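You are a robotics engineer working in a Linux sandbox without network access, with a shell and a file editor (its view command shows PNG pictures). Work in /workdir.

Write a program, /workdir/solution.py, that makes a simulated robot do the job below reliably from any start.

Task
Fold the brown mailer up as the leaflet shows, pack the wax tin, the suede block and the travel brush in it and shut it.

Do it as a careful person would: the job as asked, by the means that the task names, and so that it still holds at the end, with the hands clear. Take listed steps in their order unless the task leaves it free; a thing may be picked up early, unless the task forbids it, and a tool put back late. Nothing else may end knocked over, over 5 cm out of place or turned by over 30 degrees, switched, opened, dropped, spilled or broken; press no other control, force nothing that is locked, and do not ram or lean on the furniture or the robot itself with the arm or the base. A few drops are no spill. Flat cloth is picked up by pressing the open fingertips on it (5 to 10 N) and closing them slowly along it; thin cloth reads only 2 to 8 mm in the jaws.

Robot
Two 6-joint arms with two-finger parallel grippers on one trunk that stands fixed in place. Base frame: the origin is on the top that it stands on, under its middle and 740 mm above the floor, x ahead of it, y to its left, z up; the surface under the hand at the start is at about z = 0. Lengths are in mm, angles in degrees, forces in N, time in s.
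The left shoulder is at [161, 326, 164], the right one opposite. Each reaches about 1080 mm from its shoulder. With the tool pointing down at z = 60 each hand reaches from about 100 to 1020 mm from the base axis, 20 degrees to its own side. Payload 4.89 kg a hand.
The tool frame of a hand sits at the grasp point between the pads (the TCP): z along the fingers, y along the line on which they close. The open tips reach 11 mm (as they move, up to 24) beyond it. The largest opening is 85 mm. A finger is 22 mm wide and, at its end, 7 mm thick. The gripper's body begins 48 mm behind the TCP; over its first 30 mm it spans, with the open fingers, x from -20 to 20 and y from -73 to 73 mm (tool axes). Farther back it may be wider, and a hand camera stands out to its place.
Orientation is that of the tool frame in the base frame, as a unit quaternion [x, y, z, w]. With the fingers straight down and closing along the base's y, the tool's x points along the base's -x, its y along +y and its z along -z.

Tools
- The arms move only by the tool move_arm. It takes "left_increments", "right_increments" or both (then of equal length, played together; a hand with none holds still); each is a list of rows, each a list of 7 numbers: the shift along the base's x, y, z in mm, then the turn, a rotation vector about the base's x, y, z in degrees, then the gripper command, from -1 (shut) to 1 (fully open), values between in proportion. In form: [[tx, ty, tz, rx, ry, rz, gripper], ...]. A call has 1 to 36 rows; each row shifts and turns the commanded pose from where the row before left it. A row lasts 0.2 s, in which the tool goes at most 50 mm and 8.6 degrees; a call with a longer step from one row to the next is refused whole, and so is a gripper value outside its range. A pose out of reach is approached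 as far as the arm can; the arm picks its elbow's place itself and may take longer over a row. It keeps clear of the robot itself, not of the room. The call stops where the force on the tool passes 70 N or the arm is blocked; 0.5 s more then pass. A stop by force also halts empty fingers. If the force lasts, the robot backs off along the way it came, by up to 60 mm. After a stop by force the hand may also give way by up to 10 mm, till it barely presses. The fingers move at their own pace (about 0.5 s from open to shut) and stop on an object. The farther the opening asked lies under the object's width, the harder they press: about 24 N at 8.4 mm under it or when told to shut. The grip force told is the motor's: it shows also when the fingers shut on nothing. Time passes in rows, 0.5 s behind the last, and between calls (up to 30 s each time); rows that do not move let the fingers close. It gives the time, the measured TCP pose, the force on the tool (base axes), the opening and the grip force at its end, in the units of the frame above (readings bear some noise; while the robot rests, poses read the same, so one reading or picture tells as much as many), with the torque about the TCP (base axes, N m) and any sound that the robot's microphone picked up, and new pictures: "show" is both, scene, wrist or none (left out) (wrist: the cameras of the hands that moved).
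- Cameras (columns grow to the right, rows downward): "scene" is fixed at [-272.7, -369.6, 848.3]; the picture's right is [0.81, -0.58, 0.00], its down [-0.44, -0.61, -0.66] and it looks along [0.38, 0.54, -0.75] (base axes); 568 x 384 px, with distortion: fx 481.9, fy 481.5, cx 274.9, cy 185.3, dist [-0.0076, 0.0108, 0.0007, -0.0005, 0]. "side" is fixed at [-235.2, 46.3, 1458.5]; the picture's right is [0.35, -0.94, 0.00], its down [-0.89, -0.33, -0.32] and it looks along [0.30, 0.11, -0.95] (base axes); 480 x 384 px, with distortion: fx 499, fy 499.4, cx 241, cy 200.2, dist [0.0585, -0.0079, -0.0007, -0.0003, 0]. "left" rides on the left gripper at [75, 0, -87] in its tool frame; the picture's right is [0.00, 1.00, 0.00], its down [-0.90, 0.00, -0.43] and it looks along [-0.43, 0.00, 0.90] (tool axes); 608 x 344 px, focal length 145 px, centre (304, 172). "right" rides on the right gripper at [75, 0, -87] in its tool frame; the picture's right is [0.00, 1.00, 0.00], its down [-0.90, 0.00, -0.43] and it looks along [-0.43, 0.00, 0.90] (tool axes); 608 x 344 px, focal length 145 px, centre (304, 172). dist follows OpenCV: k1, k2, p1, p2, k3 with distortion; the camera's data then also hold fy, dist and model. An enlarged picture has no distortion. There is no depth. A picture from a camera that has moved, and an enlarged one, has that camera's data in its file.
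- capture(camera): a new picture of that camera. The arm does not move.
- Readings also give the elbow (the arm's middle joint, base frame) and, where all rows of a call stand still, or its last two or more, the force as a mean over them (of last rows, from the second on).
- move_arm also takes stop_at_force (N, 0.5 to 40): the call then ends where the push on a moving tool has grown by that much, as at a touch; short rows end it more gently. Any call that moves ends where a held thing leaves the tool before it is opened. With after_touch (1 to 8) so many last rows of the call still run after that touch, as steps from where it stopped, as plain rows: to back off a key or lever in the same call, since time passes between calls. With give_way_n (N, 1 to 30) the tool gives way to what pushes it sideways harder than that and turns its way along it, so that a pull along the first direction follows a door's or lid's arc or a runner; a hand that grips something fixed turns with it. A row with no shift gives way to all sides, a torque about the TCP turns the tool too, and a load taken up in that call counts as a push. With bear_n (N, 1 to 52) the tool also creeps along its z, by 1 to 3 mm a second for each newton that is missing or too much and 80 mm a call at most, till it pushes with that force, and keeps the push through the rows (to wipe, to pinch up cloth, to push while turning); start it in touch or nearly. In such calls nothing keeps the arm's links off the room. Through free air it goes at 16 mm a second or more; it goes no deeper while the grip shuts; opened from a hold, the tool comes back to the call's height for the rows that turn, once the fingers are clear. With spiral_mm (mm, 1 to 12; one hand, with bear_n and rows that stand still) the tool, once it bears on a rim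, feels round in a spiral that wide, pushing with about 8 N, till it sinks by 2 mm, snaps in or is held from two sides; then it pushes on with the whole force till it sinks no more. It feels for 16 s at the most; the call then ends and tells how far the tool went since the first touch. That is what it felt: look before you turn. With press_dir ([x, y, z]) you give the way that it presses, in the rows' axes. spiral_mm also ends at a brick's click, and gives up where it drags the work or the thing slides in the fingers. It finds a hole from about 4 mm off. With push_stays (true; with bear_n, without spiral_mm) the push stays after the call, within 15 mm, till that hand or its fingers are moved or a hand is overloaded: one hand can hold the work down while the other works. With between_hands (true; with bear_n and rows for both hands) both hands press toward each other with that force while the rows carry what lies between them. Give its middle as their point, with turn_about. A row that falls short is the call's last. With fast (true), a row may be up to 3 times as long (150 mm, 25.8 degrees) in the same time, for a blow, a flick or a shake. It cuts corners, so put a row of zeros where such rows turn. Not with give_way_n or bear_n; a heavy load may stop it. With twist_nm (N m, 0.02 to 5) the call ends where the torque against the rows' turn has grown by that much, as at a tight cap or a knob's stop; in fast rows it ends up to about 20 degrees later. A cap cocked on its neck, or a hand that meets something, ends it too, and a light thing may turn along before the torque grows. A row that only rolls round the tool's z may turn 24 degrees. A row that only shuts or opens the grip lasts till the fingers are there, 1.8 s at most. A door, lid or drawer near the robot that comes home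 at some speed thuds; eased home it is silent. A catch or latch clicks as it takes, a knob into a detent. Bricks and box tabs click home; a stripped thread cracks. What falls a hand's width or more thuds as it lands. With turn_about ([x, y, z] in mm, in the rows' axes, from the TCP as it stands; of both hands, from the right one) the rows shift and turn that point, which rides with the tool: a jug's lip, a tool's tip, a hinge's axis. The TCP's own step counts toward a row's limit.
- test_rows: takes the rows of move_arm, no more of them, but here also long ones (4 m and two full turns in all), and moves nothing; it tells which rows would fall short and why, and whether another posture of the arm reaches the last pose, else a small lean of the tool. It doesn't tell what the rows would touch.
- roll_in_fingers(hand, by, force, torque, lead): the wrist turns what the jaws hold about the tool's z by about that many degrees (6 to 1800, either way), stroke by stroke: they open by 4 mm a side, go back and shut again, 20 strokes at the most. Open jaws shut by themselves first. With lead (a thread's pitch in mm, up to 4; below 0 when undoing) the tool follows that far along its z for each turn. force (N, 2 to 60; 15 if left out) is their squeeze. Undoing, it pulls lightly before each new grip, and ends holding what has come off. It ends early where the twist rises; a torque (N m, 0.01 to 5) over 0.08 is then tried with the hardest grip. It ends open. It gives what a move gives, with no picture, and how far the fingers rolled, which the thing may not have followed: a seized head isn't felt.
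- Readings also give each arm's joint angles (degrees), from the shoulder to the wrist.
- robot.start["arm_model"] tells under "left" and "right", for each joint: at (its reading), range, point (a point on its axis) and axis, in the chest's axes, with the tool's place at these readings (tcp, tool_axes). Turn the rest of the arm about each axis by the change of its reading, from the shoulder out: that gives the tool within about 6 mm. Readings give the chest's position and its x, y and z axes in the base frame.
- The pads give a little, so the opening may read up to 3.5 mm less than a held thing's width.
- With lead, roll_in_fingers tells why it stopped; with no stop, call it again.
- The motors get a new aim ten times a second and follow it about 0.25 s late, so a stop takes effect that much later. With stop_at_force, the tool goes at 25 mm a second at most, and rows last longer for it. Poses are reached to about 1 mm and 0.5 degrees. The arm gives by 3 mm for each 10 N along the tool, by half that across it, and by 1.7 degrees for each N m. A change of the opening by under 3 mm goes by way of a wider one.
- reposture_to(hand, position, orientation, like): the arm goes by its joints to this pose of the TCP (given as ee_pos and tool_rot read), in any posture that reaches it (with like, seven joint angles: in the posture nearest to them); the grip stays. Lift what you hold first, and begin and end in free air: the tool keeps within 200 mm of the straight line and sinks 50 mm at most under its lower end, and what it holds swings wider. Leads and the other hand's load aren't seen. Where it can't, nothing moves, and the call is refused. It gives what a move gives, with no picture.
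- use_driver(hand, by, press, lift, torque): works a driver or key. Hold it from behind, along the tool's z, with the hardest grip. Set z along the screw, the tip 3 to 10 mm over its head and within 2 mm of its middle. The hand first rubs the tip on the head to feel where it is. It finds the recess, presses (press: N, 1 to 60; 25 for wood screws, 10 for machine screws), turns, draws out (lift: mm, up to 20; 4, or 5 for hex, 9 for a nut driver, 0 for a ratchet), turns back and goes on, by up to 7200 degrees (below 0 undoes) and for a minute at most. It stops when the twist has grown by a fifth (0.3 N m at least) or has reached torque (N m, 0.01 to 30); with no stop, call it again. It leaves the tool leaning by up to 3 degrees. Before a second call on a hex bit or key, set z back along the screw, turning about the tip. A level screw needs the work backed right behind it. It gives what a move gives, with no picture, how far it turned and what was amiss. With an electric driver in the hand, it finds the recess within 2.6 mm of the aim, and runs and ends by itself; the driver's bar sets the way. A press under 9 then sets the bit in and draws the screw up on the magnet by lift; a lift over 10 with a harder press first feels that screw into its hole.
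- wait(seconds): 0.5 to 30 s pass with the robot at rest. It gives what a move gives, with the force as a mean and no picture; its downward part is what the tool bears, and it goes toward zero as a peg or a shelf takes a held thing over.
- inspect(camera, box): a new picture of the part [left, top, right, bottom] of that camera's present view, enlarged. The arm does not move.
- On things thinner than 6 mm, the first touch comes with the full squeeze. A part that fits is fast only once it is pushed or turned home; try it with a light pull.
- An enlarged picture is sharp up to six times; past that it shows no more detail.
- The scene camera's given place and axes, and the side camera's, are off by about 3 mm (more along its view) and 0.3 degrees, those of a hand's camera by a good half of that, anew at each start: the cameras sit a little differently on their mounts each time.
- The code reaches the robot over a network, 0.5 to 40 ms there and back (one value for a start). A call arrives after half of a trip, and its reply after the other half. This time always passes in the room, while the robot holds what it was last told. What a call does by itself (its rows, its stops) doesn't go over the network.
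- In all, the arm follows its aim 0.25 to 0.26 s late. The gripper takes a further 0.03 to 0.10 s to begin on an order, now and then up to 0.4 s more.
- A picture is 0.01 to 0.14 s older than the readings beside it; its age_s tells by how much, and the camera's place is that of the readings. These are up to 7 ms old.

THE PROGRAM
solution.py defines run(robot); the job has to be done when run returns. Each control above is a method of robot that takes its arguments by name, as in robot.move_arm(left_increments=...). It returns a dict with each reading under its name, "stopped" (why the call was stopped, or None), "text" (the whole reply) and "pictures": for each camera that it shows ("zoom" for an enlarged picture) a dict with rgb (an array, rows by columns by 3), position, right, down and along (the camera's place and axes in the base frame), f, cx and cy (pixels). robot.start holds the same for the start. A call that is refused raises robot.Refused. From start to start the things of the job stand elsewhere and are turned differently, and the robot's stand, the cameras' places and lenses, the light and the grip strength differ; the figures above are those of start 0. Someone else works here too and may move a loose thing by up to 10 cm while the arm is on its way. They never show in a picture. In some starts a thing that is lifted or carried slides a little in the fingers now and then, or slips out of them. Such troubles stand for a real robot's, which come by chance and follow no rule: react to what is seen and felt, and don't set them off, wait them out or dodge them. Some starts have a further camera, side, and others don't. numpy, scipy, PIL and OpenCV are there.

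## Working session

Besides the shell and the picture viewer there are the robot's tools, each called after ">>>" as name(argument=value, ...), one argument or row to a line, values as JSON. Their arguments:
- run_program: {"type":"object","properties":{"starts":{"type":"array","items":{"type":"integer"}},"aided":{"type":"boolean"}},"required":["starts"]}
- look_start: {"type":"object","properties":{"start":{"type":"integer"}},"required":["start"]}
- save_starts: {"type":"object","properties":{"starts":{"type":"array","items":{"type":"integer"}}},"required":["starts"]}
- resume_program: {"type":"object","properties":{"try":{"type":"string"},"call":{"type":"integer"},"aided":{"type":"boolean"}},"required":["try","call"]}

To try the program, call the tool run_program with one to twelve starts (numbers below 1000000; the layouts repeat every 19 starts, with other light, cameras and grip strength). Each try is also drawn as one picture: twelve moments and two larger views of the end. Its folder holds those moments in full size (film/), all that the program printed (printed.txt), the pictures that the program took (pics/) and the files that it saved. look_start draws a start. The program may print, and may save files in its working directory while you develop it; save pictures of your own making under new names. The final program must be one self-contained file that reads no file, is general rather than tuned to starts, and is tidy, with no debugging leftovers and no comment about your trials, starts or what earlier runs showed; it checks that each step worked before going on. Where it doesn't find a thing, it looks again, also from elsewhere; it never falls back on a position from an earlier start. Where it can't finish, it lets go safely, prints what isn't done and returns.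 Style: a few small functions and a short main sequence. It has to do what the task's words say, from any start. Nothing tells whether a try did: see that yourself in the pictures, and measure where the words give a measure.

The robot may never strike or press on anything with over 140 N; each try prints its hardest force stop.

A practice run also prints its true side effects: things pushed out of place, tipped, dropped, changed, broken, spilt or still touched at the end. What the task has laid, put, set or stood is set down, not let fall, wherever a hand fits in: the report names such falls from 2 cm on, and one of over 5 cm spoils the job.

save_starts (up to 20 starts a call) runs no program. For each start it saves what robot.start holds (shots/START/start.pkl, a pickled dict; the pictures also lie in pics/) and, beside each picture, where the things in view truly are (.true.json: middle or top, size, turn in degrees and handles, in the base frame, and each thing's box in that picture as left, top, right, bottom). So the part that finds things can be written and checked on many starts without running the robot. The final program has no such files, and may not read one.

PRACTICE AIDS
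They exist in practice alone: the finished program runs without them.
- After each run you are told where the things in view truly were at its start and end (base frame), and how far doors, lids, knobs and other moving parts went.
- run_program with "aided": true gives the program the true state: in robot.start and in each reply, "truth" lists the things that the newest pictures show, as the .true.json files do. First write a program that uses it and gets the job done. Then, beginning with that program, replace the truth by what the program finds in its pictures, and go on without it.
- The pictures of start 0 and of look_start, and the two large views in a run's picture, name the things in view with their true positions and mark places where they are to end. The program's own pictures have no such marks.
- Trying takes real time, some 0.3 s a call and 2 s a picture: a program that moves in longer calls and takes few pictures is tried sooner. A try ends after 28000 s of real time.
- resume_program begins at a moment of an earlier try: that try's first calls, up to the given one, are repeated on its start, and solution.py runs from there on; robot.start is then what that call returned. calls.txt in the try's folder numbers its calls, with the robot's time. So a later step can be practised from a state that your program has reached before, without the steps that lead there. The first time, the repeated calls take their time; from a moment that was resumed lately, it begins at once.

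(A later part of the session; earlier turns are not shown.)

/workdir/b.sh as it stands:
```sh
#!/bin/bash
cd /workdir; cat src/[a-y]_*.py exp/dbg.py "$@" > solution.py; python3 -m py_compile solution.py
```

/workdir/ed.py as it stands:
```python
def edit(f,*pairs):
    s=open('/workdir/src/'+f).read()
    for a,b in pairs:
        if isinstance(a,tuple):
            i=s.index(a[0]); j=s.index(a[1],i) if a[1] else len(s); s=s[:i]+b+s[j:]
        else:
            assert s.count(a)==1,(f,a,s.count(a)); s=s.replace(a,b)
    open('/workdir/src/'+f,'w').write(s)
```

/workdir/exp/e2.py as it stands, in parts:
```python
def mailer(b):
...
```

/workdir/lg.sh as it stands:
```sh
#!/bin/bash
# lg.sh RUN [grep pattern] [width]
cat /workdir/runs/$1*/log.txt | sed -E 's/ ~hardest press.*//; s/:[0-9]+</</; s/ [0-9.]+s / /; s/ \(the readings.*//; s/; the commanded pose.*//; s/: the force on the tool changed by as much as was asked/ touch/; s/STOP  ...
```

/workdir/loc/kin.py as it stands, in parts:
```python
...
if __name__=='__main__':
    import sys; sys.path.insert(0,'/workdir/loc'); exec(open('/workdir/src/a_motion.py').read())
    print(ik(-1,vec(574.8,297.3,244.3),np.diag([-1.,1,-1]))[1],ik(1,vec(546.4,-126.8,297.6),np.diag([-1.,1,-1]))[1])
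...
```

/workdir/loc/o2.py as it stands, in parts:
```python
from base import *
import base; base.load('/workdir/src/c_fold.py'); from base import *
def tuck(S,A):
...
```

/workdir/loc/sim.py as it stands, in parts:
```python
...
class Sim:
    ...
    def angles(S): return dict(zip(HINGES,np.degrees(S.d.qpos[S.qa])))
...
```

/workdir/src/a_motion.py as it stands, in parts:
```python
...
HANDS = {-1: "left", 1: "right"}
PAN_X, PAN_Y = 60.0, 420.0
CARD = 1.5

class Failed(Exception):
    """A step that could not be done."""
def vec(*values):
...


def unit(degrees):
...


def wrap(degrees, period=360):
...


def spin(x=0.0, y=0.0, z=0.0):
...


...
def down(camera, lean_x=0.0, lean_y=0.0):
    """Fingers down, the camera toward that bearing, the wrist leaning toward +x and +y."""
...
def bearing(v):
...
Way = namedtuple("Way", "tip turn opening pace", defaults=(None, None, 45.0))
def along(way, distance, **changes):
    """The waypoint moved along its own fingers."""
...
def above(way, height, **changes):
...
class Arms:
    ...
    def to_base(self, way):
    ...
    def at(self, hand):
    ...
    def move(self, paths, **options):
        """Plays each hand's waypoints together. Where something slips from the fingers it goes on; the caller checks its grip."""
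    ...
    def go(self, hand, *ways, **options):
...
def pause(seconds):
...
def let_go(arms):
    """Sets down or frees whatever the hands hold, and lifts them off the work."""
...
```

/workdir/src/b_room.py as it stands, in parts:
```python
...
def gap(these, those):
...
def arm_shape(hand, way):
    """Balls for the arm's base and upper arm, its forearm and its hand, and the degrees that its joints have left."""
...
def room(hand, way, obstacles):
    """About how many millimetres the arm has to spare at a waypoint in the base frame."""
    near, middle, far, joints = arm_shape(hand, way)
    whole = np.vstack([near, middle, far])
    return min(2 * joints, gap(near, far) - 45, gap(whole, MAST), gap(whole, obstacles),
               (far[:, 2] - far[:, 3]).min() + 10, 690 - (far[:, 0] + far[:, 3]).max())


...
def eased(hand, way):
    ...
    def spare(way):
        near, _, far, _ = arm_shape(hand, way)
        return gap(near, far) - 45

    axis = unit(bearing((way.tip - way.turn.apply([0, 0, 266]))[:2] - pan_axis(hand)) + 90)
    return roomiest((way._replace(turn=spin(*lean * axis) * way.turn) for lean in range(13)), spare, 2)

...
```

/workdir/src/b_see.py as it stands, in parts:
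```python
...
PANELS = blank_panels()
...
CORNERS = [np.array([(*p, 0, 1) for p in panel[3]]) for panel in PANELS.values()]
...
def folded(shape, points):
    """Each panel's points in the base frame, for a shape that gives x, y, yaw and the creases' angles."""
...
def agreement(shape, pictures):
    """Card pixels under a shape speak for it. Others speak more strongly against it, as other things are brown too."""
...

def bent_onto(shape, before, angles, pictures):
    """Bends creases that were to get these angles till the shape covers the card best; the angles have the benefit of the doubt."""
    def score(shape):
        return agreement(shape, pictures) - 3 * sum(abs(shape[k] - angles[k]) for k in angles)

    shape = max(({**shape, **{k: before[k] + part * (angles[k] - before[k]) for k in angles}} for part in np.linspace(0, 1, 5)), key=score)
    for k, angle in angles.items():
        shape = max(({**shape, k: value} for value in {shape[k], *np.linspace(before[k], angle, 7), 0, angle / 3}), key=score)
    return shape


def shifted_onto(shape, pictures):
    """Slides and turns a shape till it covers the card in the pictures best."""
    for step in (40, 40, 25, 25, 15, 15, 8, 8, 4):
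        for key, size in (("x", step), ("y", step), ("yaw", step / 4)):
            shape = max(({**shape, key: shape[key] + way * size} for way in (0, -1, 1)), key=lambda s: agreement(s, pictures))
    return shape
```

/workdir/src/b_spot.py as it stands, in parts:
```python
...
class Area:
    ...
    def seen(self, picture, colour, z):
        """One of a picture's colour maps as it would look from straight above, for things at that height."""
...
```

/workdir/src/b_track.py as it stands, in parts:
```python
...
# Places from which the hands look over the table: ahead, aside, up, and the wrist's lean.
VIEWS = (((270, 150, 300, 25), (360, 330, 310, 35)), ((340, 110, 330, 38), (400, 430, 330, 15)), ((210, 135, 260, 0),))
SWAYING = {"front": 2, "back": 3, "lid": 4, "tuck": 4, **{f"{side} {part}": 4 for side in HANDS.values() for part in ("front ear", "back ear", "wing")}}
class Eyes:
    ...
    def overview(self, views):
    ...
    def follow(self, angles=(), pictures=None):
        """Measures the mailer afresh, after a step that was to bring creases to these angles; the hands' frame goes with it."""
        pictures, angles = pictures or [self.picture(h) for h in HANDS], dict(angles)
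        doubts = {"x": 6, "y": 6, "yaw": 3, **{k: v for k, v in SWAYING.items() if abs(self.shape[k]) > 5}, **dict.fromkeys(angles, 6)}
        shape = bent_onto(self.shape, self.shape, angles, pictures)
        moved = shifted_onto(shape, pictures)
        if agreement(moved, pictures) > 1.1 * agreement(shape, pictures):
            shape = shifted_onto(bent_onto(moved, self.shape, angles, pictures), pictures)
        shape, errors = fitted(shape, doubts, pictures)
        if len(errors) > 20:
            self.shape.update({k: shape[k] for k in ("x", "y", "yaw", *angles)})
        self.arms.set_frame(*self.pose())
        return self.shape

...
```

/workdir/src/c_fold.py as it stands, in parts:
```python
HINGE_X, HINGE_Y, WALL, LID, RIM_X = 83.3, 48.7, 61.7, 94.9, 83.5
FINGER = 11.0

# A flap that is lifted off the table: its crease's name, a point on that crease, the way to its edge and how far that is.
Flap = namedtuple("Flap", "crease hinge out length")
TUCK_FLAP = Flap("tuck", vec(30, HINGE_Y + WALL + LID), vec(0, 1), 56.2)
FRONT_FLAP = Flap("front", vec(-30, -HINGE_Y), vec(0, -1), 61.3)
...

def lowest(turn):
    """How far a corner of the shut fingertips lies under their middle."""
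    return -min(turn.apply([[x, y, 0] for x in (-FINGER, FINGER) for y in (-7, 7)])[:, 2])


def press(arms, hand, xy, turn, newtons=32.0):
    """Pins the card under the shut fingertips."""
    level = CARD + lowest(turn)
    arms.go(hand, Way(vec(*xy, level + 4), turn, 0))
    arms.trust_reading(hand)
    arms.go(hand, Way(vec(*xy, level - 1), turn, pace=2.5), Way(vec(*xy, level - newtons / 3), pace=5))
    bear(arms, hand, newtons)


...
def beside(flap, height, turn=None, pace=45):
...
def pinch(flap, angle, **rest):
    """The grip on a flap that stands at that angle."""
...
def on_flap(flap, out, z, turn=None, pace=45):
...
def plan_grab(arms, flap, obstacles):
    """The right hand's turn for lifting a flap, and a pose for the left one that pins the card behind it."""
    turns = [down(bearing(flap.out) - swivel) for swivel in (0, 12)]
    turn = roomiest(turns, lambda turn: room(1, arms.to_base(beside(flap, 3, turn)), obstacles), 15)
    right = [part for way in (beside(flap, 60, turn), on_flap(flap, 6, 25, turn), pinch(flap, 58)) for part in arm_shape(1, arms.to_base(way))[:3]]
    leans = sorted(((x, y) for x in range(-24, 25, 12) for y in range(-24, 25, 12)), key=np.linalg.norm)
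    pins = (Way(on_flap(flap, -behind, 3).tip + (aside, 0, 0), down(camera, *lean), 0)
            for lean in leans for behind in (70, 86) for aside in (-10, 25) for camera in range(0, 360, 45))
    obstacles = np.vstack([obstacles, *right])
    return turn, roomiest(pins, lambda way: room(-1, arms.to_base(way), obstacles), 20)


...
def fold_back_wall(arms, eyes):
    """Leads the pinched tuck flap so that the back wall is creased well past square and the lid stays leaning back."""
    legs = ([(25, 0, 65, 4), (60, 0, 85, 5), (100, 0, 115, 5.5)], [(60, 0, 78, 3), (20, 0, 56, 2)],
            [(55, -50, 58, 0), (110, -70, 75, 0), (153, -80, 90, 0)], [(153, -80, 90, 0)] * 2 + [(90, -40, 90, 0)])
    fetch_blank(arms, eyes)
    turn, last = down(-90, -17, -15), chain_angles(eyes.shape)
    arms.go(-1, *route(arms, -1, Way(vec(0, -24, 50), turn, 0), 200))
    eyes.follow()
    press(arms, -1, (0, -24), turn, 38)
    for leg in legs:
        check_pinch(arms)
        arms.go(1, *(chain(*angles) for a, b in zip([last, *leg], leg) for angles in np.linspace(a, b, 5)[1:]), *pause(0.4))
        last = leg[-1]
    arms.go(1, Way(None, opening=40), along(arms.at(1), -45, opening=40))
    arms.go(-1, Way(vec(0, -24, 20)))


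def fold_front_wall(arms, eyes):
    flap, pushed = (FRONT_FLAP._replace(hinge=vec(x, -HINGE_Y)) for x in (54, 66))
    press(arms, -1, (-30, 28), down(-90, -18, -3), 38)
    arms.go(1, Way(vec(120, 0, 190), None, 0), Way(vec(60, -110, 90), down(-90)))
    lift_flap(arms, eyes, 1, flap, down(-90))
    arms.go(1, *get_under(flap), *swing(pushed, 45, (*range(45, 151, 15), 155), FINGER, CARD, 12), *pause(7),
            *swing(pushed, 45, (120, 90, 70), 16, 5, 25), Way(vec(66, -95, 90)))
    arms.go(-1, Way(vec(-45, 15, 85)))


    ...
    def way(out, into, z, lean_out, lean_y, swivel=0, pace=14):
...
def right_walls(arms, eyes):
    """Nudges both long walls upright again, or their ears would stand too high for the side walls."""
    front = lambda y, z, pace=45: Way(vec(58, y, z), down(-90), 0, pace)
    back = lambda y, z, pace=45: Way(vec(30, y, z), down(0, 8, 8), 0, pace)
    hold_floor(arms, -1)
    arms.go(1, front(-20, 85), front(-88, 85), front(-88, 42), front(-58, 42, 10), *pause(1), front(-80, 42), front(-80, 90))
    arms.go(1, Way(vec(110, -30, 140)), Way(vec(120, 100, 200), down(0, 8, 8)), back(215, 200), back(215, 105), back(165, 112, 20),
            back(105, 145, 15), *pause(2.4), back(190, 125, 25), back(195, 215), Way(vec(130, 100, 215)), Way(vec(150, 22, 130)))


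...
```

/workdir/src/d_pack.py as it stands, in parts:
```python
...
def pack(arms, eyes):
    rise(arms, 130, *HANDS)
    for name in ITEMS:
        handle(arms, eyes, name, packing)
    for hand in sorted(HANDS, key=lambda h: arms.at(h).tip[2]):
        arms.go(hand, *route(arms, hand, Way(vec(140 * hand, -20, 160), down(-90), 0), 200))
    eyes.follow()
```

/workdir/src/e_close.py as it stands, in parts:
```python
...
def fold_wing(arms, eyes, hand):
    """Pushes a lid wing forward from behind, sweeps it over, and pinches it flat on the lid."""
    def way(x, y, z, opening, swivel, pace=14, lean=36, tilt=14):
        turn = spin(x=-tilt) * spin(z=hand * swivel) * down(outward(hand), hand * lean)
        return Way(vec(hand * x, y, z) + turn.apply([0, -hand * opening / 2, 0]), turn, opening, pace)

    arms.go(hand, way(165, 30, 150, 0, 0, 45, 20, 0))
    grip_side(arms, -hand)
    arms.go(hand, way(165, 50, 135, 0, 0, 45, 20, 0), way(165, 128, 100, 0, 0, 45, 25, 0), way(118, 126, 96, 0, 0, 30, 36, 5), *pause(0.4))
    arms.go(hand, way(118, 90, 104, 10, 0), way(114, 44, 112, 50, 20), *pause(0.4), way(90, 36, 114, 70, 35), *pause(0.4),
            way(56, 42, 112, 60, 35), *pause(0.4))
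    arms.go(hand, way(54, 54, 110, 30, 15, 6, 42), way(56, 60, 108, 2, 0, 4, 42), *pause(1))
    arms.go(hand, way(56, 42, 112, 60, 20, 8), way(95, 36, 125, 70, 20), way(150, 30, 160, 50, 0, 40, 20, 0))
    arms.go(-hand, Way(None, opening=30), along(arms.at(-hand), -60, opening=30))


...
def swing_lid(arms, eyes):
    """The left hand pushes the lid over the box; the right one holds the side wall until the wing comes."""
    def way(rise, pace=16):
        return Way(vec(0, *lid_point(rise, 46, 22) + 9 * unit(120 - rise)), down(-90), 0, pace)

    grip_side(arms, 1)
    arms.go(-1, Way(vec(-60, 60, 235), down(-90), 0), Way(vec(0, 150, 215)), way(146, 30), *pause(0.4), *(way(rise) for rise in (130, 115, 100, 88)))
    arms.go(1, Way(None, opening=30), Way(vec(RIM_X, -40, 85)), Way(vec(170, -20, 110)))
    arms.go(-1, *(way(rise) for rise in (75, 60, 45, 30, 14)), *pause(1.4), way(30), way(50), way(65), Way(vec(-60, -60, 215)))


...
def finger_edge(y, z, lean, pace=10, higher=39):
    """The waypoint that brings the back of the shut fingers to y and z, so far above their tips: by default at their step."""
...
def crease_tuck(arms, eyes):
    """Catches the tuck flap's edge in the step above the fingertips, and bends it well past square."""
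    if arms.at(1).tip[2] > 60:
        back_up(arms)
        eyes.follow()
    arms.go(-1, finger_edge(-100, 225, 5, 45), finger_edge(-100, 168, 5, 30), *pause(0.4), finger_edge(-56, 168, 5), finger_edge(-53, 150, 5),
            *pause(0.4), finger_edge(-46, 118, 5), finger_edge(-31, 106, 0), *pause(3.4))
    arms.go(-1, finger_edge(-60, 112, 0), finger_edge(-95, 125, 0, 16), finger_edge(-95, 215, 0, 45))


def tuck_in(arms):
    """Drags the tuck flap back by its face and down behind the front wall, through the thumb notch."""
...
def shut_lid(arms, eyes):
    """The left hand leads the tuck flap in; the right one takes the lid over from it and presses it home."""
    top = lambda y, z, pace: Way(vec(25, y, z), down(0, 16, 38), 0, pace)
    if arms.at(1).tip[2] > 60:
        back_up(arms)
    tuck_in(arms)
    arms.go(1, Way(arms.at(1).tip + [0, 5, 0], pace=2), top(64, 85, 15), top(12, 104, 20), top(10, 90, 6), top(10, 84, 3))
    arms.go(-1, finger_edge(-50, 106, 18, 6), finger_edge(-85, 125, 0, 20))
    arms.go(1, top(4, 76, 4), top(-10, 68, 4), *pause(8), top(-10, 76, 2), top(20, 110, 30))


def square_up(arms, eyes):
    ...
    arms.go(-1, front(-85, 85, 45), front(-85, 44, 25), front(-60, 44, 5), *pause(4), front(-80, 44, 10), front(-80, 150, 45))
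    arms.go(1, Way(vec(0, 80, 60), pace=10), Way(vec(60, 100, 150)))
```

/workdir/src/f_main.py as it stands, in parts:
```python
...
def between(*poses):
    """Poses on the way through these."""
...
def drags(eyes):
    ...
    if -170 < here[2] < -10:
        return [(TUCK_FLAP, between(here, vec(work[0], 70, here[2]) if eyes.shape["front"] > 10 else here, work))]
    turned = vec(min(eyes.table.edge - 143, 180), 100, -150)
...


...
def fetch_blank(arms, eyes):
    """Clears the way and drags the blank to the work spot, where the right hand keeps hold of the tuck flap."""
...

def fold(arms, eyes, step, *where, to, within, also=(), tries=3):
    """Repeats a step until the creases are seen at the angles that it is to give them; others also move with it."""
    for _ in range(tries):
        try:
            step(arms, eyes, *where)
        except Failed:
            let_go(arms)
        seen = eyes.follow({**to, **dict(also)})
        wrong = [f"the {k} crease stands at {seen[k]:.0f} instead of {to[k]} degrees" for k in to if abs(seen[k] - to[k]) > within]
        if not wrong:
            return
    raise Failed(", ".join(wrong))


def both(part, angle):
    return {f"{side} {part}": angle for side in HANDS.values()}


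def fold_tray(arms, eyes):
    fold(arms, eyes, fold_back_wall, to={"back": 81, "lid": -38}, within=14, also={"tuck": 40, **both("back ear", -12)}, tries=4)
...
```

```bash
cd /workdir; cat > /tmp/e.py <<'E'
from ed import edit
edit('b_see.py',(('def bent_onto','def shifted_onto'),'''def bent_onto(shape, before, angles, pictures):
    """Bends creases that were to get these angles till the shape covers the card best; the angles have the benefit of the doubt."""
    def score(shape):
        sunk = -np.vstack(folded(shape, CORNERS))[:, 2].min()
        return agreement(shape, pictures) - 3 * sum(abs(shape[k] - angles[k]) for k in angles) - 100 * max(0, sunk - 5)

    def bent(shape, crease, by, undone):
        return {**shape, crease: shape[crease] + by, **{k: shape[k] - by * undone for k in angles if PANELS[k][0] == crease}}

    shape = max(({**shape, **{k: before[k] + part * (angles[k] - before[k]) for k in angles}} for part in np.linspace(1, 0, 5)), key=score)
    for k, angle in angles.items():
        shape = max(({**shape, k: value} for value in {shape[k], *np.linspace(before[k], angle, 5), 0, angle / 3}), key=score)
    for step in (16, 8, 8, 4):
        for k in angles:
            carries = any(PANELS[other][0] == k for other in angles)
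            shape = max([shape, *(bent(shape, k, by, undone) for by in (-step, step) for undone in {0, carries})], key=score)
    return shape


'''))
E
python3 /tmp/e.py; cd vis;  time python3 t5.py '03[34]*' > /tmp/b.txt; grep -v 034_8 /tmp/b.txt | cut -c1-110 | head -60; grep 034_8 /tmp/b.txt | cut -c1-130 | head -8
```

```text
274 mean [-0.8  0.2 -0. ] sd [5.6 8.8 2.3] t 0.86
033_14:60 [-0.7 -1.7 -0. ] tuck=-7(0)
033_14:89 [ 1.7 -0.3 -0.4] tuck=44(38)
033_14:101 [-0.8 -0.5 -0.2] front=78(89) left front ear=-6(-14) right front ear=3(-14)
033_3:98 [ 0.3 -3.8  1. ] front=85(76)
033_3:177 [-0.8 -3.8 -1.4] 
033_3:199 [-1.1 -4.3  0.3] 
033_3:252 [-1.4 -1.9  0.4] tuck=30(38)
033_3:262 [ 1.1 -1.8  0.1] tuck=50(34)
033_3:272 [ 1.  -1.4  0.2] tuck=54(40)
033_3:282 [ 1.  -1.7  0.3] tuck=52(40)
033_7:86 [ 0.2 -0.4 -0. ] lid=-9(0) tuck=69(62) left back ear=-7(0)
033_8:85 [-0.8 -0.  -0.1] left back ear=-49(-9)
033_8:111 [ 0.9  0.3 -0. ] right front ear=-8(29)
033_8:115 [ 1.   0.4 -0. ] right front ear=-8(29)
033_8:119 [ 1.1  0.5 -0.1] right front ear=-4(29)
034_14:72 [-0.6 -1.6 -0. ] tuck=-7(0)
034_14:112 [ 2.1 -0.2 -0.3] lid=-26(-33)
034_14:164 [0.4 0.  0.2] lid=-22(-31)
034_17:96 [-0.  -4.8  2. ] 
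034_3:167 [ 0.9 -0.4 -0.5] back=65(74) lid=-13(-33)
034_36:160 [-0.1 -0.3 -0.1] right rim=85(38) right inner=90(70)
034_36:162 [-0.2 -0.4 -0.1] right inner=94(70)
034_36:174 [-0.6 -0.7 -0.1] right rim=85(76) right inner=94(103)
034_36:291 [-0.  -1.3  0.4] right wing=76(-1) back=45(69)
034_36:301 [-0.1 -1.4  0.4] right wing=80(-1) back=44(69)
034_8:151 [-0.9  0.1 -0.1] left back ear=-40(-8)
034_8:157 [ -0.8 -15.5  -0.1] 
034_8:162 [  0.5 -21.6  -0.3] 
034_8:181 [-53.6 102.   14.3] 
034_8:184 [-16.3  59.1  -1.2] 
034_8:195 [-39.9  10.5 -31.8] back=29(53) lid=-67(-23) tuck=134(30)
034_8:206 [-7.  26.4 12.1] 
034_8:211 [-20.8  13.4   7.7] 
real	2m1.103s
user	3m36.172s
sys	0m5.691s
```

```bash
cd /workdir; ./lg.sh 034_start8 'catch_edge|bear<|lift_flap|press<' 150 | head -42 | cut -c1-140; echo; ./lg.sh 034_start7 'catch_edge|bear<|lift_flap|press<' 150 | head -11
```

```text
94   c39 press<grab_flap L[19 120 11]
96   c40 press<grab_flap L[21 119 5] e[0.5 0. 8.7] lF[0 1 20]
97   c41 bear<press L[21 119 5] e[0.5 -0. 12.6] lF[-6 3 31]
98   c42 lift_flap<grab_flap lF[-5 2 30] R[30 277 42]
98 SEE lift_flap<grab_flap p43 [96 -182 295] 140/146 err[-1.9 -0.8  0.3] tuck=0(-0)
99   c45 catch_edge<lift_flap lF[-6 2 30] R[30 277 4]
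100   c46 catch_edge<lift_flap lF[-5 1 31] R[30 277 0] rF[0 -2 8]
102   c47 catch_edge<lift_flap lF[-4 2 29] R[30 273 0] e[0. 4.6 3.1] rF[0 7 8]
105   c48 catch_edge<lift_flap lF[-4 2 30] R[30 244 44]
106   c49 lift_flap<grab_flap lF[-5 0 31] R[30 278 41]
106 SEE lift_flap<grab_flap p50 [96 -182 294] 142/149 err[-1.7 -0.8  0.2] tuck=0(-0)
107   c52 catch_edge<lift_flap lF[-3 0 30] R[30 277 3]
109   c53 catch_edge<lift_flap lF[-1 1 31] R[30 278 0] e[0.1 0. 3.6] rF[1 -2 9]
110   c54 catch_edge<lift_flap lF[-2 0 30] R[30 272 1] e[0.1 4.2 4.9] rF[1 8 13]
113   c55 catch_edge<lift_flap lF[-2 1 31] R[30 243 45]
114   c56 lift_flap<grab_flap lF[-4 -2 30] R[29 280 43] e[-0.5 2.8 1. ]
114 SEE lift_flap<grab_flap p57 [96 -182 294] 140/146 err[-1.5 -0.8  0.1] tuck=0(-0)
116   c59 catch_edge<lift_flap lF[-2 1 31] R[31 280 6] e[0.7 2.3 1.9]
117   c60 catch_edge<lift_flap lF[-4 1 30] R[30 278 0] rF[-1 1 10]
118   c61 catch_edge<lift_flap lF[-2 1 31] R[30 274 0] e[0.1 5.1 3.1] rF[0 15 9]
122   c62 catch_edge<lift_flap lF[-4 -3 30] R[30 242 44]
122   c63 lift_flap<grab_flap lF[-4 -3 30] R[29 278 40]
122 SEE lift_flap<grab_flap p64 [95 -182 294] 137/147 err[-2.6 -0.8  0.1] tuck=0(-0)
124   c66 catch_edge<lift_flap lF[-3 -4 30] R[29 277 2]
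126   c67 catch_edge<lift_flap lF[-3 -3 30] R[30 277 0] e[-0.2 -0.7 4.2] rF[-1 -1 11]
127   c68 catch_edge<lift_flap lF[-3 -3 31] R[30 273 0] e[0.1 5.7 4.6] rF[0 16 6]
130   c69 catch_edge<lift_flap lF[-4 -4 30] R[30 242 45]
131   c70 lift_flap<grab_flap lF[-3 -3 30] R[30 276 43]
131 SEE lift_flap<grab_flap p71 [95 -182 294] 140/151 err[-2.1 -0.5 -0.1] tuck=0(-0)
133   c73 catch_edge<lift_flap lF[-4 -5 31] R[30 277 4]
134   c74 catch_edge<lift_flap lF[-3 -4 29] R[30 278 0] e[0.3 0.3 4.6] rF[1 -4 14]
136   c75 catch_edge<lift_flap lF[-3 -4 30] R[31 270 1] e[0.7 3.7 6.4] rF[-1 9 16]
139   c76 catch_edge<lift_flap lF[-3 -3 30] R[30 240 44]
140   c77 lift_flap<grab_flap lF[-3 -4 30] R[31 278 41]
140 SEE lift_flap<grab_flap p78 [95 -182 294] 138/146 err[-2.4 -0.6 -0.1] tuck=0(-0)
140 FAILED lift_flap<grab_flap the tuck flap would not lift
171   c93 press<grab_flap L[20 118 10]
172   c94 press<grab_flap L[20 119 5] e[0.4 0.1 8.8] lF[-2 -2 18]
174   c95 bear<press L[20 119 5] e[0.5 0.2 13.1] lF[-9 -2 31]
174   c96 lift_flap<grab_flap lF[-8 -3 32] R[31 277 41]
174 SEE lift_flap<grab_flap p97 [94 -178 294] 138/150 err[-2.7 -0.6  0.2] tuck=0(-0)
176   c99 catch_edge<lift_flap lF[-9 -2 31] R[30 275 2]

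144   c61 press<grab_flap L[20 137 7]
145   c62 press<grab_flap L[20 136 3] e[0.2 0.4 10.3] lF[-4 2 22]
146   c63 bear<press L[20 136 3] e[0.2 0.5 13.4] lF[-8 1 31]
147   c64 lift_flap<grab_flap lF[-8 1 31] R[31 277 43]
147 SEE lift_flap<grab_flap p65 [145 49 261] 122/128 err[-0.2 -0.4  0. ] tuck=0(0)
148   c67 catch_edge<lift_flap lF[-9 2 31] R[32 278 3]
149   c68 catch_edge<lift_flap lF[-8 1 31] R[30 277 0] rF[1 -2 4]
150   c69 catch_edge<lift_flap lF[-6 0 31] R[30 273 0] e[0. 4.4 2.7] rF[1 12 0]
154   c70 catch_edge<lift_flap lF[-6 -1 32] R[29 245 49] e[-0.8 1.9 4. ] rF[6 8 7]
154   c71 lift_flap<grab_flap lF[-7 0 31] R[28 278 43]
154 SEE lift_flap<grab_flap p72 [144 49 261] 125/126 err[-0.  -0.2  0.1] tuck=24(26)
```

```bash
cd /workdir/vis; cat dry.py | head -70; cat > pg.py <<'E'
from common import *
class A(Arms):
    def __init__(s,p): s.origin=vec(p[0],p[1],0); s.axes=spin(z=p[2])
P={0:(52,166,-126),1:(132,63,-86),2:(178,-49,-85),3:(203,14,-86),4:(142,94,-98),5:(108,169,-99),6:(163,-5,-83),7:(145,49,-99),8:(98,-184,-65),9:(154,-21,-60),10:(200,42,-90),11:(222,-91,87),12:(184,44,-92),13:(153,-58,-120),14:(154,-6,109),15:(102,-136,89),16:(39,-176,107),17:(170,-51,-98),18:(163,87,-98),'t':(180,100,-150),'t6':(132,100,-150)}
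for k,p in P.items():
    a=A(p); flap=FRONT_FLAP if p[2]>0 else TUCK_FLAP; ob=np.array([(2000,0,0,1.)])
    turn,pin=plan_grab(a,flap,ob)
    right=[part for way in (beside(flap,60,turn),on_flap(flap,6,25,turn),pinch(flap,58)) for part in arm_shape(1,a.to_base(way))[:3]]
    c=pin.turn.apply([[x,y,0] for x in(-11,11) for y in(-7,7)]); low=c[c[:,2]<c[:,2].min()+.3].mean(0)
    print(k,'swivel',round(wrap(bearing(flap.out)-bearing(turn.apply([1,0,0])))),'pin',pin.tip[:2],'behind',round(-(pin.tip[:2]+low[:2]-flap.hinge)@flap.out),'wrist',-pin.turn.apply([0,0,1])[:2].round(2)*57,'room',round(room(-1,a.to_base(pin),np.vstack(right))))
E
python3 pg.py
```

```text
# kinematic dry run with perfect sight: clearances along every row
from common import *
import common,inspect,collections
NO=balls(((2000,0,0),(2000,0,10),1))
TUNED='fold_front_wall hold_floor sweep_ear right_walls lift_side roll_side catch_edge grip_side fold_wing swing_lid back_up crease_tuck tuck_in shut_lid square_up'.split()
class Fake:
    Refused=KeyError
    def __init__(s,k):
        s.L=LAY[str(k)]; st=pickle.load(open(f'/workdir/shots/{k}/start.pkl','rb')); s.start=st; s.P={h:[np.array(st[n+'_ee_pos']),Rotation.from_quat(st[n+'_tool_rot']),85.] for h,n in HANDS.items()}
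        s.worst={}; s.why={}; s.t=0; s.held={-1:0,1:0}; s.leaf=NO; s.calls=0
        if s.L['leaf'] or s.L['box'][2]<0:
            l=s.L['leaf'] or {2:(455,335,-79),13:(465,385,-86),17:(470,350,-90)}[k]; s.l=l
            s.leaf=np.array([(*placed(np.array([[u,-96+z*.45]]),*l)[0],z,4) for u in range(-210,211,30) for z in range(5,266,26)])
        else: s.l=None
    def move_arm(s,**kw):
        fs=[f.function for f in inspect.stack(0)]; fn=next(f for f in fs[1:] if f not in('move','go','press','bear','rise','push_till_click','stand_by','<dictcomp>'))+('.sb' if 'stand_by' in fs else ''); s.calls+=1
        n=len(next(v for k,v in kw.items() if 'incr' in k)); assert n<=36
        for i in range(n):
            for h,nm in HANDS.items():
                if nm+'_increments' in kw:
                    r=np.array(kw[nm+'_increments'][i]); assert np.linalg.norm(r[:3])<=50 and np.linalg.norm(r[3:6])<=8.6; p=s.P[h]; s.P[h]=[p[0]+r[:3],spin(*r[3:6])*p[1],(r[6]+1)*42.5]
            s.t+=.2
            if not CHECK or fn.split('.')[0] in CHECK:
                W={h:Way(p[0]+p[1].apply([0,0,tip_reach(p[2])]),p[1]) for h,p in s.P.items()}; S={h:arm_shape(h,w) for h,w in W.items()}; B={h:np.vstack(S[h][:3]) for h in S}
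                v={'arms':gap(B[1],B[-1])}
                for h,nm in HANDS.items():
                    if nm+'_increments' in kw: v.update({nm[0]+'joint':2*S[h][3],nm[0]+'self':gap(S[h][0],S[h][2])-45,nm[0]+'mast':gap(B[h],MAST),nm[0]+'leaf':gap(S[h][2],s.leaf)})
                for k,x in v.items():
                    if x<s.worst.get((fn,k),99) and not(k=='arms' and fn in TUNED): s.worst[fn,k]=x; s.why[fn,k]=f"({'+'.join(a[0] for a in kw if 'incr' in a)} c{s.calls} {i}/{n} L{W[-1].tip.round().astype(int)} R{W[1].tip.round().astype(int)})" if k=='arms' else ''
        s.t+=.5; r={'stopped':None,'text':'click','time':s.t}
        for h,nm in HANDS.items():
            p=s.P[h]; tipz=(p[0]+p[1].apply([0,0,tip_reach(p[2])]))[2]
            o=p[2]+8.5 if fn in('pick','set_down') and p[2]>5 else 2. if fn in('grab_flap','drag','grab_flap.sb','close_on','fold_back_wall','turn_blank') and p[2]<1 else p[2]
            r.update({nm+'_ee_pos':p[0],nm+'_tool_rot':p[1].as_quat(),nm+'_opening':o,nm+'_ft_force':[0,0,max(0,3*(3-tipz))]})
        return r
CHECK=None if len(sys.argv)<3 else sys.argv[2].split(',')
class Perfect(Eyes):
    def __init__(s,arms): s.arms=arms; s.items={}
    def picture(s,h): return None
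    def survey(s):
        R=s.arms.robot; s.overview(VIEWS[0]); s.shape=flat(*R.L['box']); s.follow(); s.items={n:vec(*R.L[k]) for n,k in zip(ITEMS,('tin','block','brush'))}; s.items['wax tin'][2]=0
        k=R.k; edge={11:320,14:320,15:320,16:275}.get(k,675); T=s.table=Table.__new__(Table); Area.__init__(T,(-200,-800),(760,800),5); T.edge=edge
        T.top=(T.xy[...,0]<edge)&(T.xy[...,1]<{8:550,11:600,16:555}.get(k,690))&(T.xy[...,1]>-700); T.tall=T.marked([placed(oblong(420,193),*R.l)] if R.l else [])>0; T.bare=T.top&~T.tall&(T.distance(pan_axis(1))>70)&(T.distance(pan_axis(-1))>70)
        rim=T.xy[T.tall&(T.clearance(~T.tall)<40)][::60]; s.arms.standing=T.standing=[(*xy, z, 15) for xy in rim for z in (20, 75, 130, 185, 240)]
    def follow(s,angles=(),pictures=None):
        if inspect.stack(0)[1].function=='lift_flap':
            s.flip=not getattr(s,'flip',False)
            if s.flip and s.shape[next(iter(angles))]<12: return s.shape
            s.flip=False
        s.shape.update(angles); s.arms.set_frame(*s.pose()); return s.shape
    def close_look(s,name,p,near,reach,base=0):
        if base>0: return None
        if inspect.stack(0)[2].function=='pick': s.g=inspect.stack(0)[2].frame.f_locals['grasp']; return s.items[name]
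        yaw=s.items[name][2]+bearing(s.arms.measured(s.g.hand)[1].apply([0,1,0]))-bearing(s.g.way.turn.apply([0,1,0]))
        s.out.append(f"{name.split()[1]}{s.g.lean}/{grasp_room(s.g,s.obstacles(name)):.0f}"+('' if np.linalg.norm(near[:2]-s.pose()[:2])<60 else f">{near[0]:.0f},{near[1]:.0f}")); return vec(*near[:2],0 if name=='wax tin' else yaw)
def one(k):
    R=Fake(k); R.k=k; Perfect.out=[]; common.Eyes=Perfect; t=time.time(); common.print=lambda *a:Perfect.out.append('' if 'folded' in a[0] else str(a)); run(R)
    return f"{k} t{R.t:.0f} c{time.time()-t:.0f} "+' '.join(Perfect.out)+' ! '+' '.join(f'{f}:{w}={v:.0f}{R.why[f,w]}' for (f,w),v in R.worst.items() if v<0)
if __name__=='__main__':
    from multiprocessing import Pool
    for o in Pool(2).imap(one,range(19) if sys.argv[1]=='all' else map(int,sys.argv[1].split(','))): print(o)
0 swivel 0 pin [ 20.  135.3] behind 81 wrist [  0. -12.] room 21
1 swivel 0 pin [ 20.  119.3] behind 98 wrist [ -0. -12.] room 22
2 swivel 0 pin [ 20.  135.3] behind 78 wrist [-11.4 -12. ] room 24
3 swivel 0 pin [ 20.  135.3] behind 78 wrist [-11.4 -12. ] room 24
4 swivel 0 pin [ 20.  135.3] behind 81 wrist [  0. -12.] room 21
5 swivel 0 pin [ 20.  135.3] behind 81 wrist [  0. -12.] room 21
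6 swivel 0 pin [ 20.  135.3] behind 78 wrist [-11.4 -12. ] room 24
7 swivel 0 pin [ 20.  135.3] behind 81 wrist [  0. -12.] room 21
8 swivel 12 pin [ 20.  119.3] behind 89 wrist [-23.4  -0. ] room 30
9 swivel 0 pin [ 20.  119.3] behind 94 wrist [-11.4 -12. ] room 25
10 swivel 0 pin [ 20.  135.3] behind 78 wrist [-11.4 -12. ] room 24
11 swivel 0 pin [-5.  37.3] behind 98 wrist [-0. 12.] room 27
12 swivel 0 pin [ 20.  119.3] behind 98 wrist [ -0. -12.] room 22
13 swivel 0 pin [ 20.  135.3] behind 81 wrist [  0. -12.] room 21
14 swivel 0 pin [-40.   21.3] behind 81 wrist [11.4 12. ] room 20
15 swivel 0 pin [-5.  21.3] behind 70 wrist [23.4 -0. ] room 17
16 swivel 0 pin [-5.  21.3] behind 82 wrist [10.8 23.4] room 3
17 swivel 0 pin [ 20.  135.3] behind 78 wrist [-11.4 -12. ] room 24
18 swivel 0 pin [ 20.  135.3] behind 81 wrist [  0. -12.] room 21
t swivel 0 pin [ 20.  135.3] behind 81 wrist [  0. -12.] room 21
t6 swivel 0 pin [ 20.  135.3] behind 81 wrist [  0. -12.] room 21
```

```bash
cd /workdir; cat > /tmp/e.py <<'E'
from ed import edit
edit('c_fold.py',(('def lowest','def press'),'''def lowest(turn):
    """How far a corner of the shut fingertips lies under their middle."""
    return -min(turn.apply(TIP_CORNERS)[:, 2])


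def bearing_on(point, turn):
    """The waypoint at which the shut fingertips touch that point with their lowest corner or edge."""
    corners = turn.apply(TIP_CORNERS)
    return Way(point - corners[corners[:, 2] < 0.3 - lowest(turn)].mean(axis=0), turn, 0)


'''),('FINGER = 11.0\n','FINGER = 11.0\nTIP_CORNERS = [(x, y, 0) for x in (-FINGER, FINGER) for y in (-7, 7)]\n'),
(('    leans = sorted(((x, y) for x in range(-24','    obstacles = np.vstack([obstacles, *right])'),'''    leans = sorted(((x, y) for x in range(-24, 25, 12) for y in range(-24, 25, 12)), key=np.linalg.norm)
    pins = (bearing_on(on_flap(flap, -behind, CARD).tip + (aside, 0, 0), down(camera, *lean))
            for aside in (-10, 25, -35) for lean in leans for behind in (66, 78) for camera in range(0, 360, 45))
'''),('room(-1, arms.to_base(way), obstacles), 20)','room(-1, arms.to_base(way), obstacles), 16)'))
E
python3 /tmp/e.py; cd vis; time python3 pg.py
```

```text
0 swivel 0 pin [ 20.  138.1] behind 78 wrist [  0. -12.] room 18
1 swivel 0 pin [ 27.3 134.9] behind 78 wrist [-11.4 -12. ] room 22
2 swivel 0 pin [ 27.3 134.9] behind 78 wrist [-11.4 -12. ] room 22
3 swivel 0 pin [ 27.3 134.9] behind 78 wrist [-11.4 -12. ] room 22
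4 swivel 0 pin [ 20.  138.1] behind 78 wrist [  0. -12.] room 18
5 swivel 0 pin [ 20.  138.1] behind 78 wrist [  0. -12.] room 18
6 swivel 0 pin [ 27.3 134.9] behind 78 wrist [-11.4 -12. ] room 22
7 swivel 0 pin [ 20.  138.1] behind 78 wrist [  0. -12.] room 18
8 swivel 12 pin [ 26.4 127.3] behind 78 wrist [-23.4  -0. ] room 20
9 swivel 0 pin [ 26.4 127.3] behind 78 wrist [-23.4  -0. ] room 20
10 swivel 0 pin [ 27.3 134.9] behind 78 wrist [-11.4 -12. ] room 22
11 swivel 0 pin [-47.3  21.7] behind 78 wrist [11.4 12. ] room 21
12 swivel 0 pin [ 27.3 134.9] behind 78 wrist [-11.4 -12. ] room 22
13 swivel 0 pin [ 20.  138.1] behind 78 wrist [  0. -12.] room 18
14 swivel 0 pin [-46.4  18.5] behind 78 wrist [11.4 12. ] room 18
15 swivel 0 pin [-11.4  17.3] behind 66 wrist [23.4 -0. ] room 12
16 swivel 0 pin [-10.9   7.3] behind 66 wrist [10.8 23.4] room 9
17 swivel 0 pin [ 27.3 134.9] behind 78 wrist [-11.4 -12. ] room 22
18 swivel 0 pin [ 20.  138.1] behind 78 wrist [  0. -12.] room 18
t swivel 0 pin [ 20.  138.1] behind 78 wrist [  0. -12.] room 18
t6 swivel 0 pin [ 20.  138.1] behind 78 wrist [  0. -12.] room 18
real	0m7.003s
user	0m6.037s
sys	0m0.944s
```

```bash
cd /workdir; cat > /tmp/e.py <<'E'
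from ed import edit
edit('a_motion.py',('PAN_X, PAN_Y = 60.0, 420.0\n','PAN_X, PAN_Y, ROOM_WALL = 60.0, 420.0, 700.0\n'))
edit('b_room.py',('690 - (far[:, 0] + far[:, 3]).max())','ROOM_WALL - 10 - (far[:, 0] + far[:, 3]).max())'),
('''        near, _, far, _ = arm_shape(hand, way)
        return gap(near, far) - 45
''','''        near, _, far, _ = arm_shape(hand, way)
        if (far[:, 0] + far[:, 3]).max() > ROOM_WALL:
            raise Failed("the arm would meet the wall")
        return gap(near, far) - 45
'''))
edit('b_track.py',('((210, 135, 260, 0),))','((320, 160, 215, 0),))'),
('if len(errors) > 20:','if (np.abs(errors) < 2.5).sum() > max(20, len(errors) / 2):'))
edit('c_fold.py',(('    legs = ([(25','    fetch_blank(arms, eyes)'),'''    legs = (([(25, 0, 65, 4), (60, 0, 85, 5), (100, 0, 115, 5.5)], 0.4), ([(60, 0, 78, 3), (20, 0, 56, 2)], 0.4),
            ([(55, -50, 58, 0), (110, -70, 75, 0), (153, -80, 90, 0)], 7), ([(90, -40, 90, 0)], 0.4))
'''),('    for leg in legs:\n','    for leg, seconds in legs:\n'),('np.linspace(a, b, 5)[1:]), *pause(0.4))','np.linspace(a, b, 5)[1:]), *pause(seconds))'),
('def lowest(turn):','''def lookout(hand):
    """From here that hand's camera sees the whole mailer."""
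    return Way(vec(160 * hand, 80, 215), down(-90), 0)


def lowest(turn):'''),
('    press(arms, -1, (-30, 28), down(-90, -18, -3), 38)','    arms.go(-1, Way(vec(-30, 20, min(85, arms.at(-1).tip[2]))))\n    press(arms, -1, (-30, 28), down(-90, -18, -3), 38)'),
('back(195, 215), Way(vec(130, 100, 215)), Way(vec(150, 22, 130)))','back(195, 215), Way(vec(130, 120, 215)), lookout(1))'))
edit('d_pack.py',('Way(vec(140 * hand, -20, 160), down(-90), 0), 200))\n    eyes.follow()','lookout(hand), 215))\n    eyes.follow({k: eyes.shape[k] for k in ("back", "lid")})'))
edit('e_close.py',('''    arms.go(hand, way(165, 30, 150, 0, 0, 45, 20, 0))
''','''    slope = min(44, eyes.shape["back"] + eyes.shape["lid"])
    y, z = vec(HINGE_Y, 0) + WALL * unit(eyes.shape["back"]) + 72.5 * unit(slope) + 21.5 * unit(slope - 90)
    arms.go(hand, way(165, 30, 150, 0, 0, 45, 20, 0))
'''),('way(165, 128, 100, 0, 0, 45, 25, 0), way(118, 126, 96, 0, 0, 30, 36, 5)','way(165, y + 2, z + 4, 0, 0, 45, 25, 0), way(118, y, z, 0, 0, 30, 36, 5)'),
('''    arms.go(-hand, Way(None, opening=30), along(arms.at(-hand), -60, opening=30))
''','''    arms.move({hand: [lookout(hand)], -hand: [Way(None, opening=30), along(arms.at(-hand), -60, opening=30), Way(vec(-160 * hand, -20, 170)), lookout(-hand)]})
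'''),
('way(65), Way(vec(-60, -60, 215)))','way(65), Way(vec(-60, -60, 215)), lookout(-1))'),
('finger_edge(-95, 215, 0, 45))\n\n\ndef tuck_in','finger_edge(-95, 245, 0, 45), lookout(-1))\n\n\ndef tuck_in'),
('top(-10, 76, 2), top(20, 110, 30))','top(-10, 76, 2), top(20, 110, 30))\n    arms.move({h: [above(arms.at(h), 50), lookout(h)] for h in HANDS})'),
('Way(vec(60, 100, 150)))','Way(vec(60, 100, 150)))\n    arms.move({h: [lookout(h)] for h in HANDS})'))
edit('f_main.py',(('def fold(arms','def both('),'''def fold(arms, eyes, step, *where, to, within, also=(), tries=3):
    """Repeats a step until the creases are seen at the angles that it is to give them; others also move with it.
    What looks wrong from where the hands end is first looked at from both sides."""
    def wrong(seen):
        return ", ".join(f"the {k} crease stands at {seen[k]:.0f} instead of {to[k]} degrees" for k in to if abs(seen[k] - to[k]) > within)

    angles = {**to, **dict(also)}
    for _ in range(tries):
        with suppress(Failed):
            step(arms, eyes, *where)
            if not wrong(eyes.follow(angles)):
                return
        let_go(arms)
        if not wrong(eyes.follow(angles, eyes.overview(VIEWS[-1]))):
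            return
    raise Failed(wrong(eyes.shape))


'''),
('''        return [(TUCK_FLAP, between(here, vec(work[0], 70, here[2]) if eyes.shape["front"] > 10 else here, work))]''',
'''        return [(TUCK_FLAP, between(here, *[vec(work[0], 70, here[2])] * int(eyes.shape["front"] > 10), work))]'''))
E
python3 /tmp/e.py; cat src_old/e*.py | sed -n '/def fold_wing/,/^def lid_point/p' | head -20; cd vis; time python3 dry.py all | cut -c1-260
```

```text
def fold_wing(arms, hand):
    """Pushes a lid wing forward from behind, sweeps it over, and pinches it flat on the lid."""
    def way(x, y, z, opening, swivel, pace=14, lean=36, tilt=14):
        turn = spin(x=-tilt) * spin(z=hand * swivel) * down(outward(hand), hand * lean)
        return Way(vec(hand * x, y, z) + turn.apply([0, -hand * opening / 2, 0]), turn, opening, pace)

    arms.go(hand, way(165, 50, 135, 0, 0, 45, 20, 0), way(165, 128, 100, 0, 0, 45, 25, 0), way(118, 126, 96, 0, 0, 30, 36, 5)); say(arms, 'behind')
    arms.go(hand, way(118, 90, 104, 10, 0), way(114, 44, 112, 50, 20)); say(arms, 'push')
    arms.go(hand, way(90, 36, 114, 70, 35)); say(arms, 'sweep')
    arms.go(hand, way(56, 42, 112, 60, 35)); say(arms, 'sweep')
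    arms.go(hand, way(54, 54, 110, 30, 15, 6, 42), way(56, 60, 108, 2, 0, 4, 42), *pause(0.6)); say(arms, 'pinch')
    arms.go(hand, way(56, 42, 112, 60, 20, 8), way(95, 36, 125, 70, 20), way(150, 30, 160, 50, 0, 40, 20, 0)); say(arms, 'free')


def chain_point(rise, tuck, distance):
    """Side view of a point past the tuck's crease, with the lid open by rise."""
    return vec(HINGE_Y + 4, WALL + 1) + LID * unit(180 - rise) + distance * unit(180 - rise + tuck)


def swing_lid(arms):
0 t520 c8 tin0/22>340,-280 block-20/56>360,260 brush0/82>440,-240 tin0/48 block-10/30 brush0/81  ! 
1 t529 c9 block-42/32>340,280 brush-20/34>340,-300 tin-32/30>280,-200 tin0/31 block-10/30 brush0/41  ! 
2 t524 c11 brush0/26>340,-300 tin-32/45>380,-200 tin0/25 block-20/18>300,220 block-10/42 brush0/41  ! 
3 t532 c8 block20/56>340,260 brush0/56>340,-300 tin-32/46>280,-200 tin0/31 block-10/44 brush0/41  ! 
4 t528 c11 tin0/74>340,-280 block0/25>340,540 brush-20/20>440,-240 tin0/48 block-10/30 brush0/81  ! 
5 t516 c8 tin0/46>340,-280 block-20/28>380,300 brush0/82>440,-240 tin0/48 block-10/29 brush0/81  ! 
6 t528 c10 tin0/62>340,-280 tin0/48 block42/30>240,200 block-10/28 brush-32/45>300,-240 brush0/32  ! 
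7 t550 c14 tin-20/56>340,-280 block-32/37>360,520 brush-20/22>440,-240 tin0/48 block-10/36 brush0/81  ! fold_wing:lleaf=-7
8 t512 c8 tin-32/38>420,-240 block0/82>320,260 tin0/72 block-10/23 brush0/44  ! 
9 t546 c12 tin-20/67>340,-280 brush-20/16>440,-240 tin0/48 block-32/8>220,200 block-10/15 brush0/81  ! fold_wing:lleaf=-3
10 t532 c9 tin-20/48>340,-280 tin0/48 block-42/32>260,240 block-10/27 brush20/32>300,-240 brush0/32  ! 
11 t628 c9 brush-20/28>260,340 tin-32/34>260,180 tin0/47 block-20/26>260,-220 block-10/26 brush-20/48>260,200 brush0/32  ! 
12 t542 c15 block-20/27>280,620 brush0/39>340,-300 tin-32/39>280,-200 tin0/31 block-10/30 brush0/41  ! 
13 t533 c8 tin0/50>360,-320 block-20/49>320,260 brush32/30>460,-260 tin0/50 block-10/20 brush0/82  ! 
14 t615 c9 block-20/27>260,-640 tin-32/38>260,180 tin0/47 block-10/44 brush-32/16>260,200 brush0/32  ! 
15 t631 c12 tin0/80>260,640 brush-20/32>260,340 tin0/35 block-20/32>240,-200 block-10/20 brush-20/48>260,200 brush0/32  ! 
16 t695 c14 tin-20/40>220,320 block-42/29>220,-640 brush-20/5>220,440 tin-20/35>220,160 tin0/41 block-10/54 brush-32/42>220,180 brush0/27  ! grab_flap:arms=-41(r c32 16/36 L[  35 -189   52] R[ 192 -268   90]) grab_flap.sb:arms=-14(l c46 0/29 L[  35 -189   89] 
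17 t504 c9 tin-32/32>280,-200 tin0/31 block-10/15 brush0/21  ! sweep_ear:lleaf=-4
18 t531 c8 brush0/82>340,-300 tin-32/39>280,-200 tin0/31 block20/0>240,180 block-10/31 brush0/41  ! 
real	1m40.743s
user	2m58.727s
sys	0m5.676s
```

```bash
cd /workdir; ./b.sh
```

```text
(no output)
```

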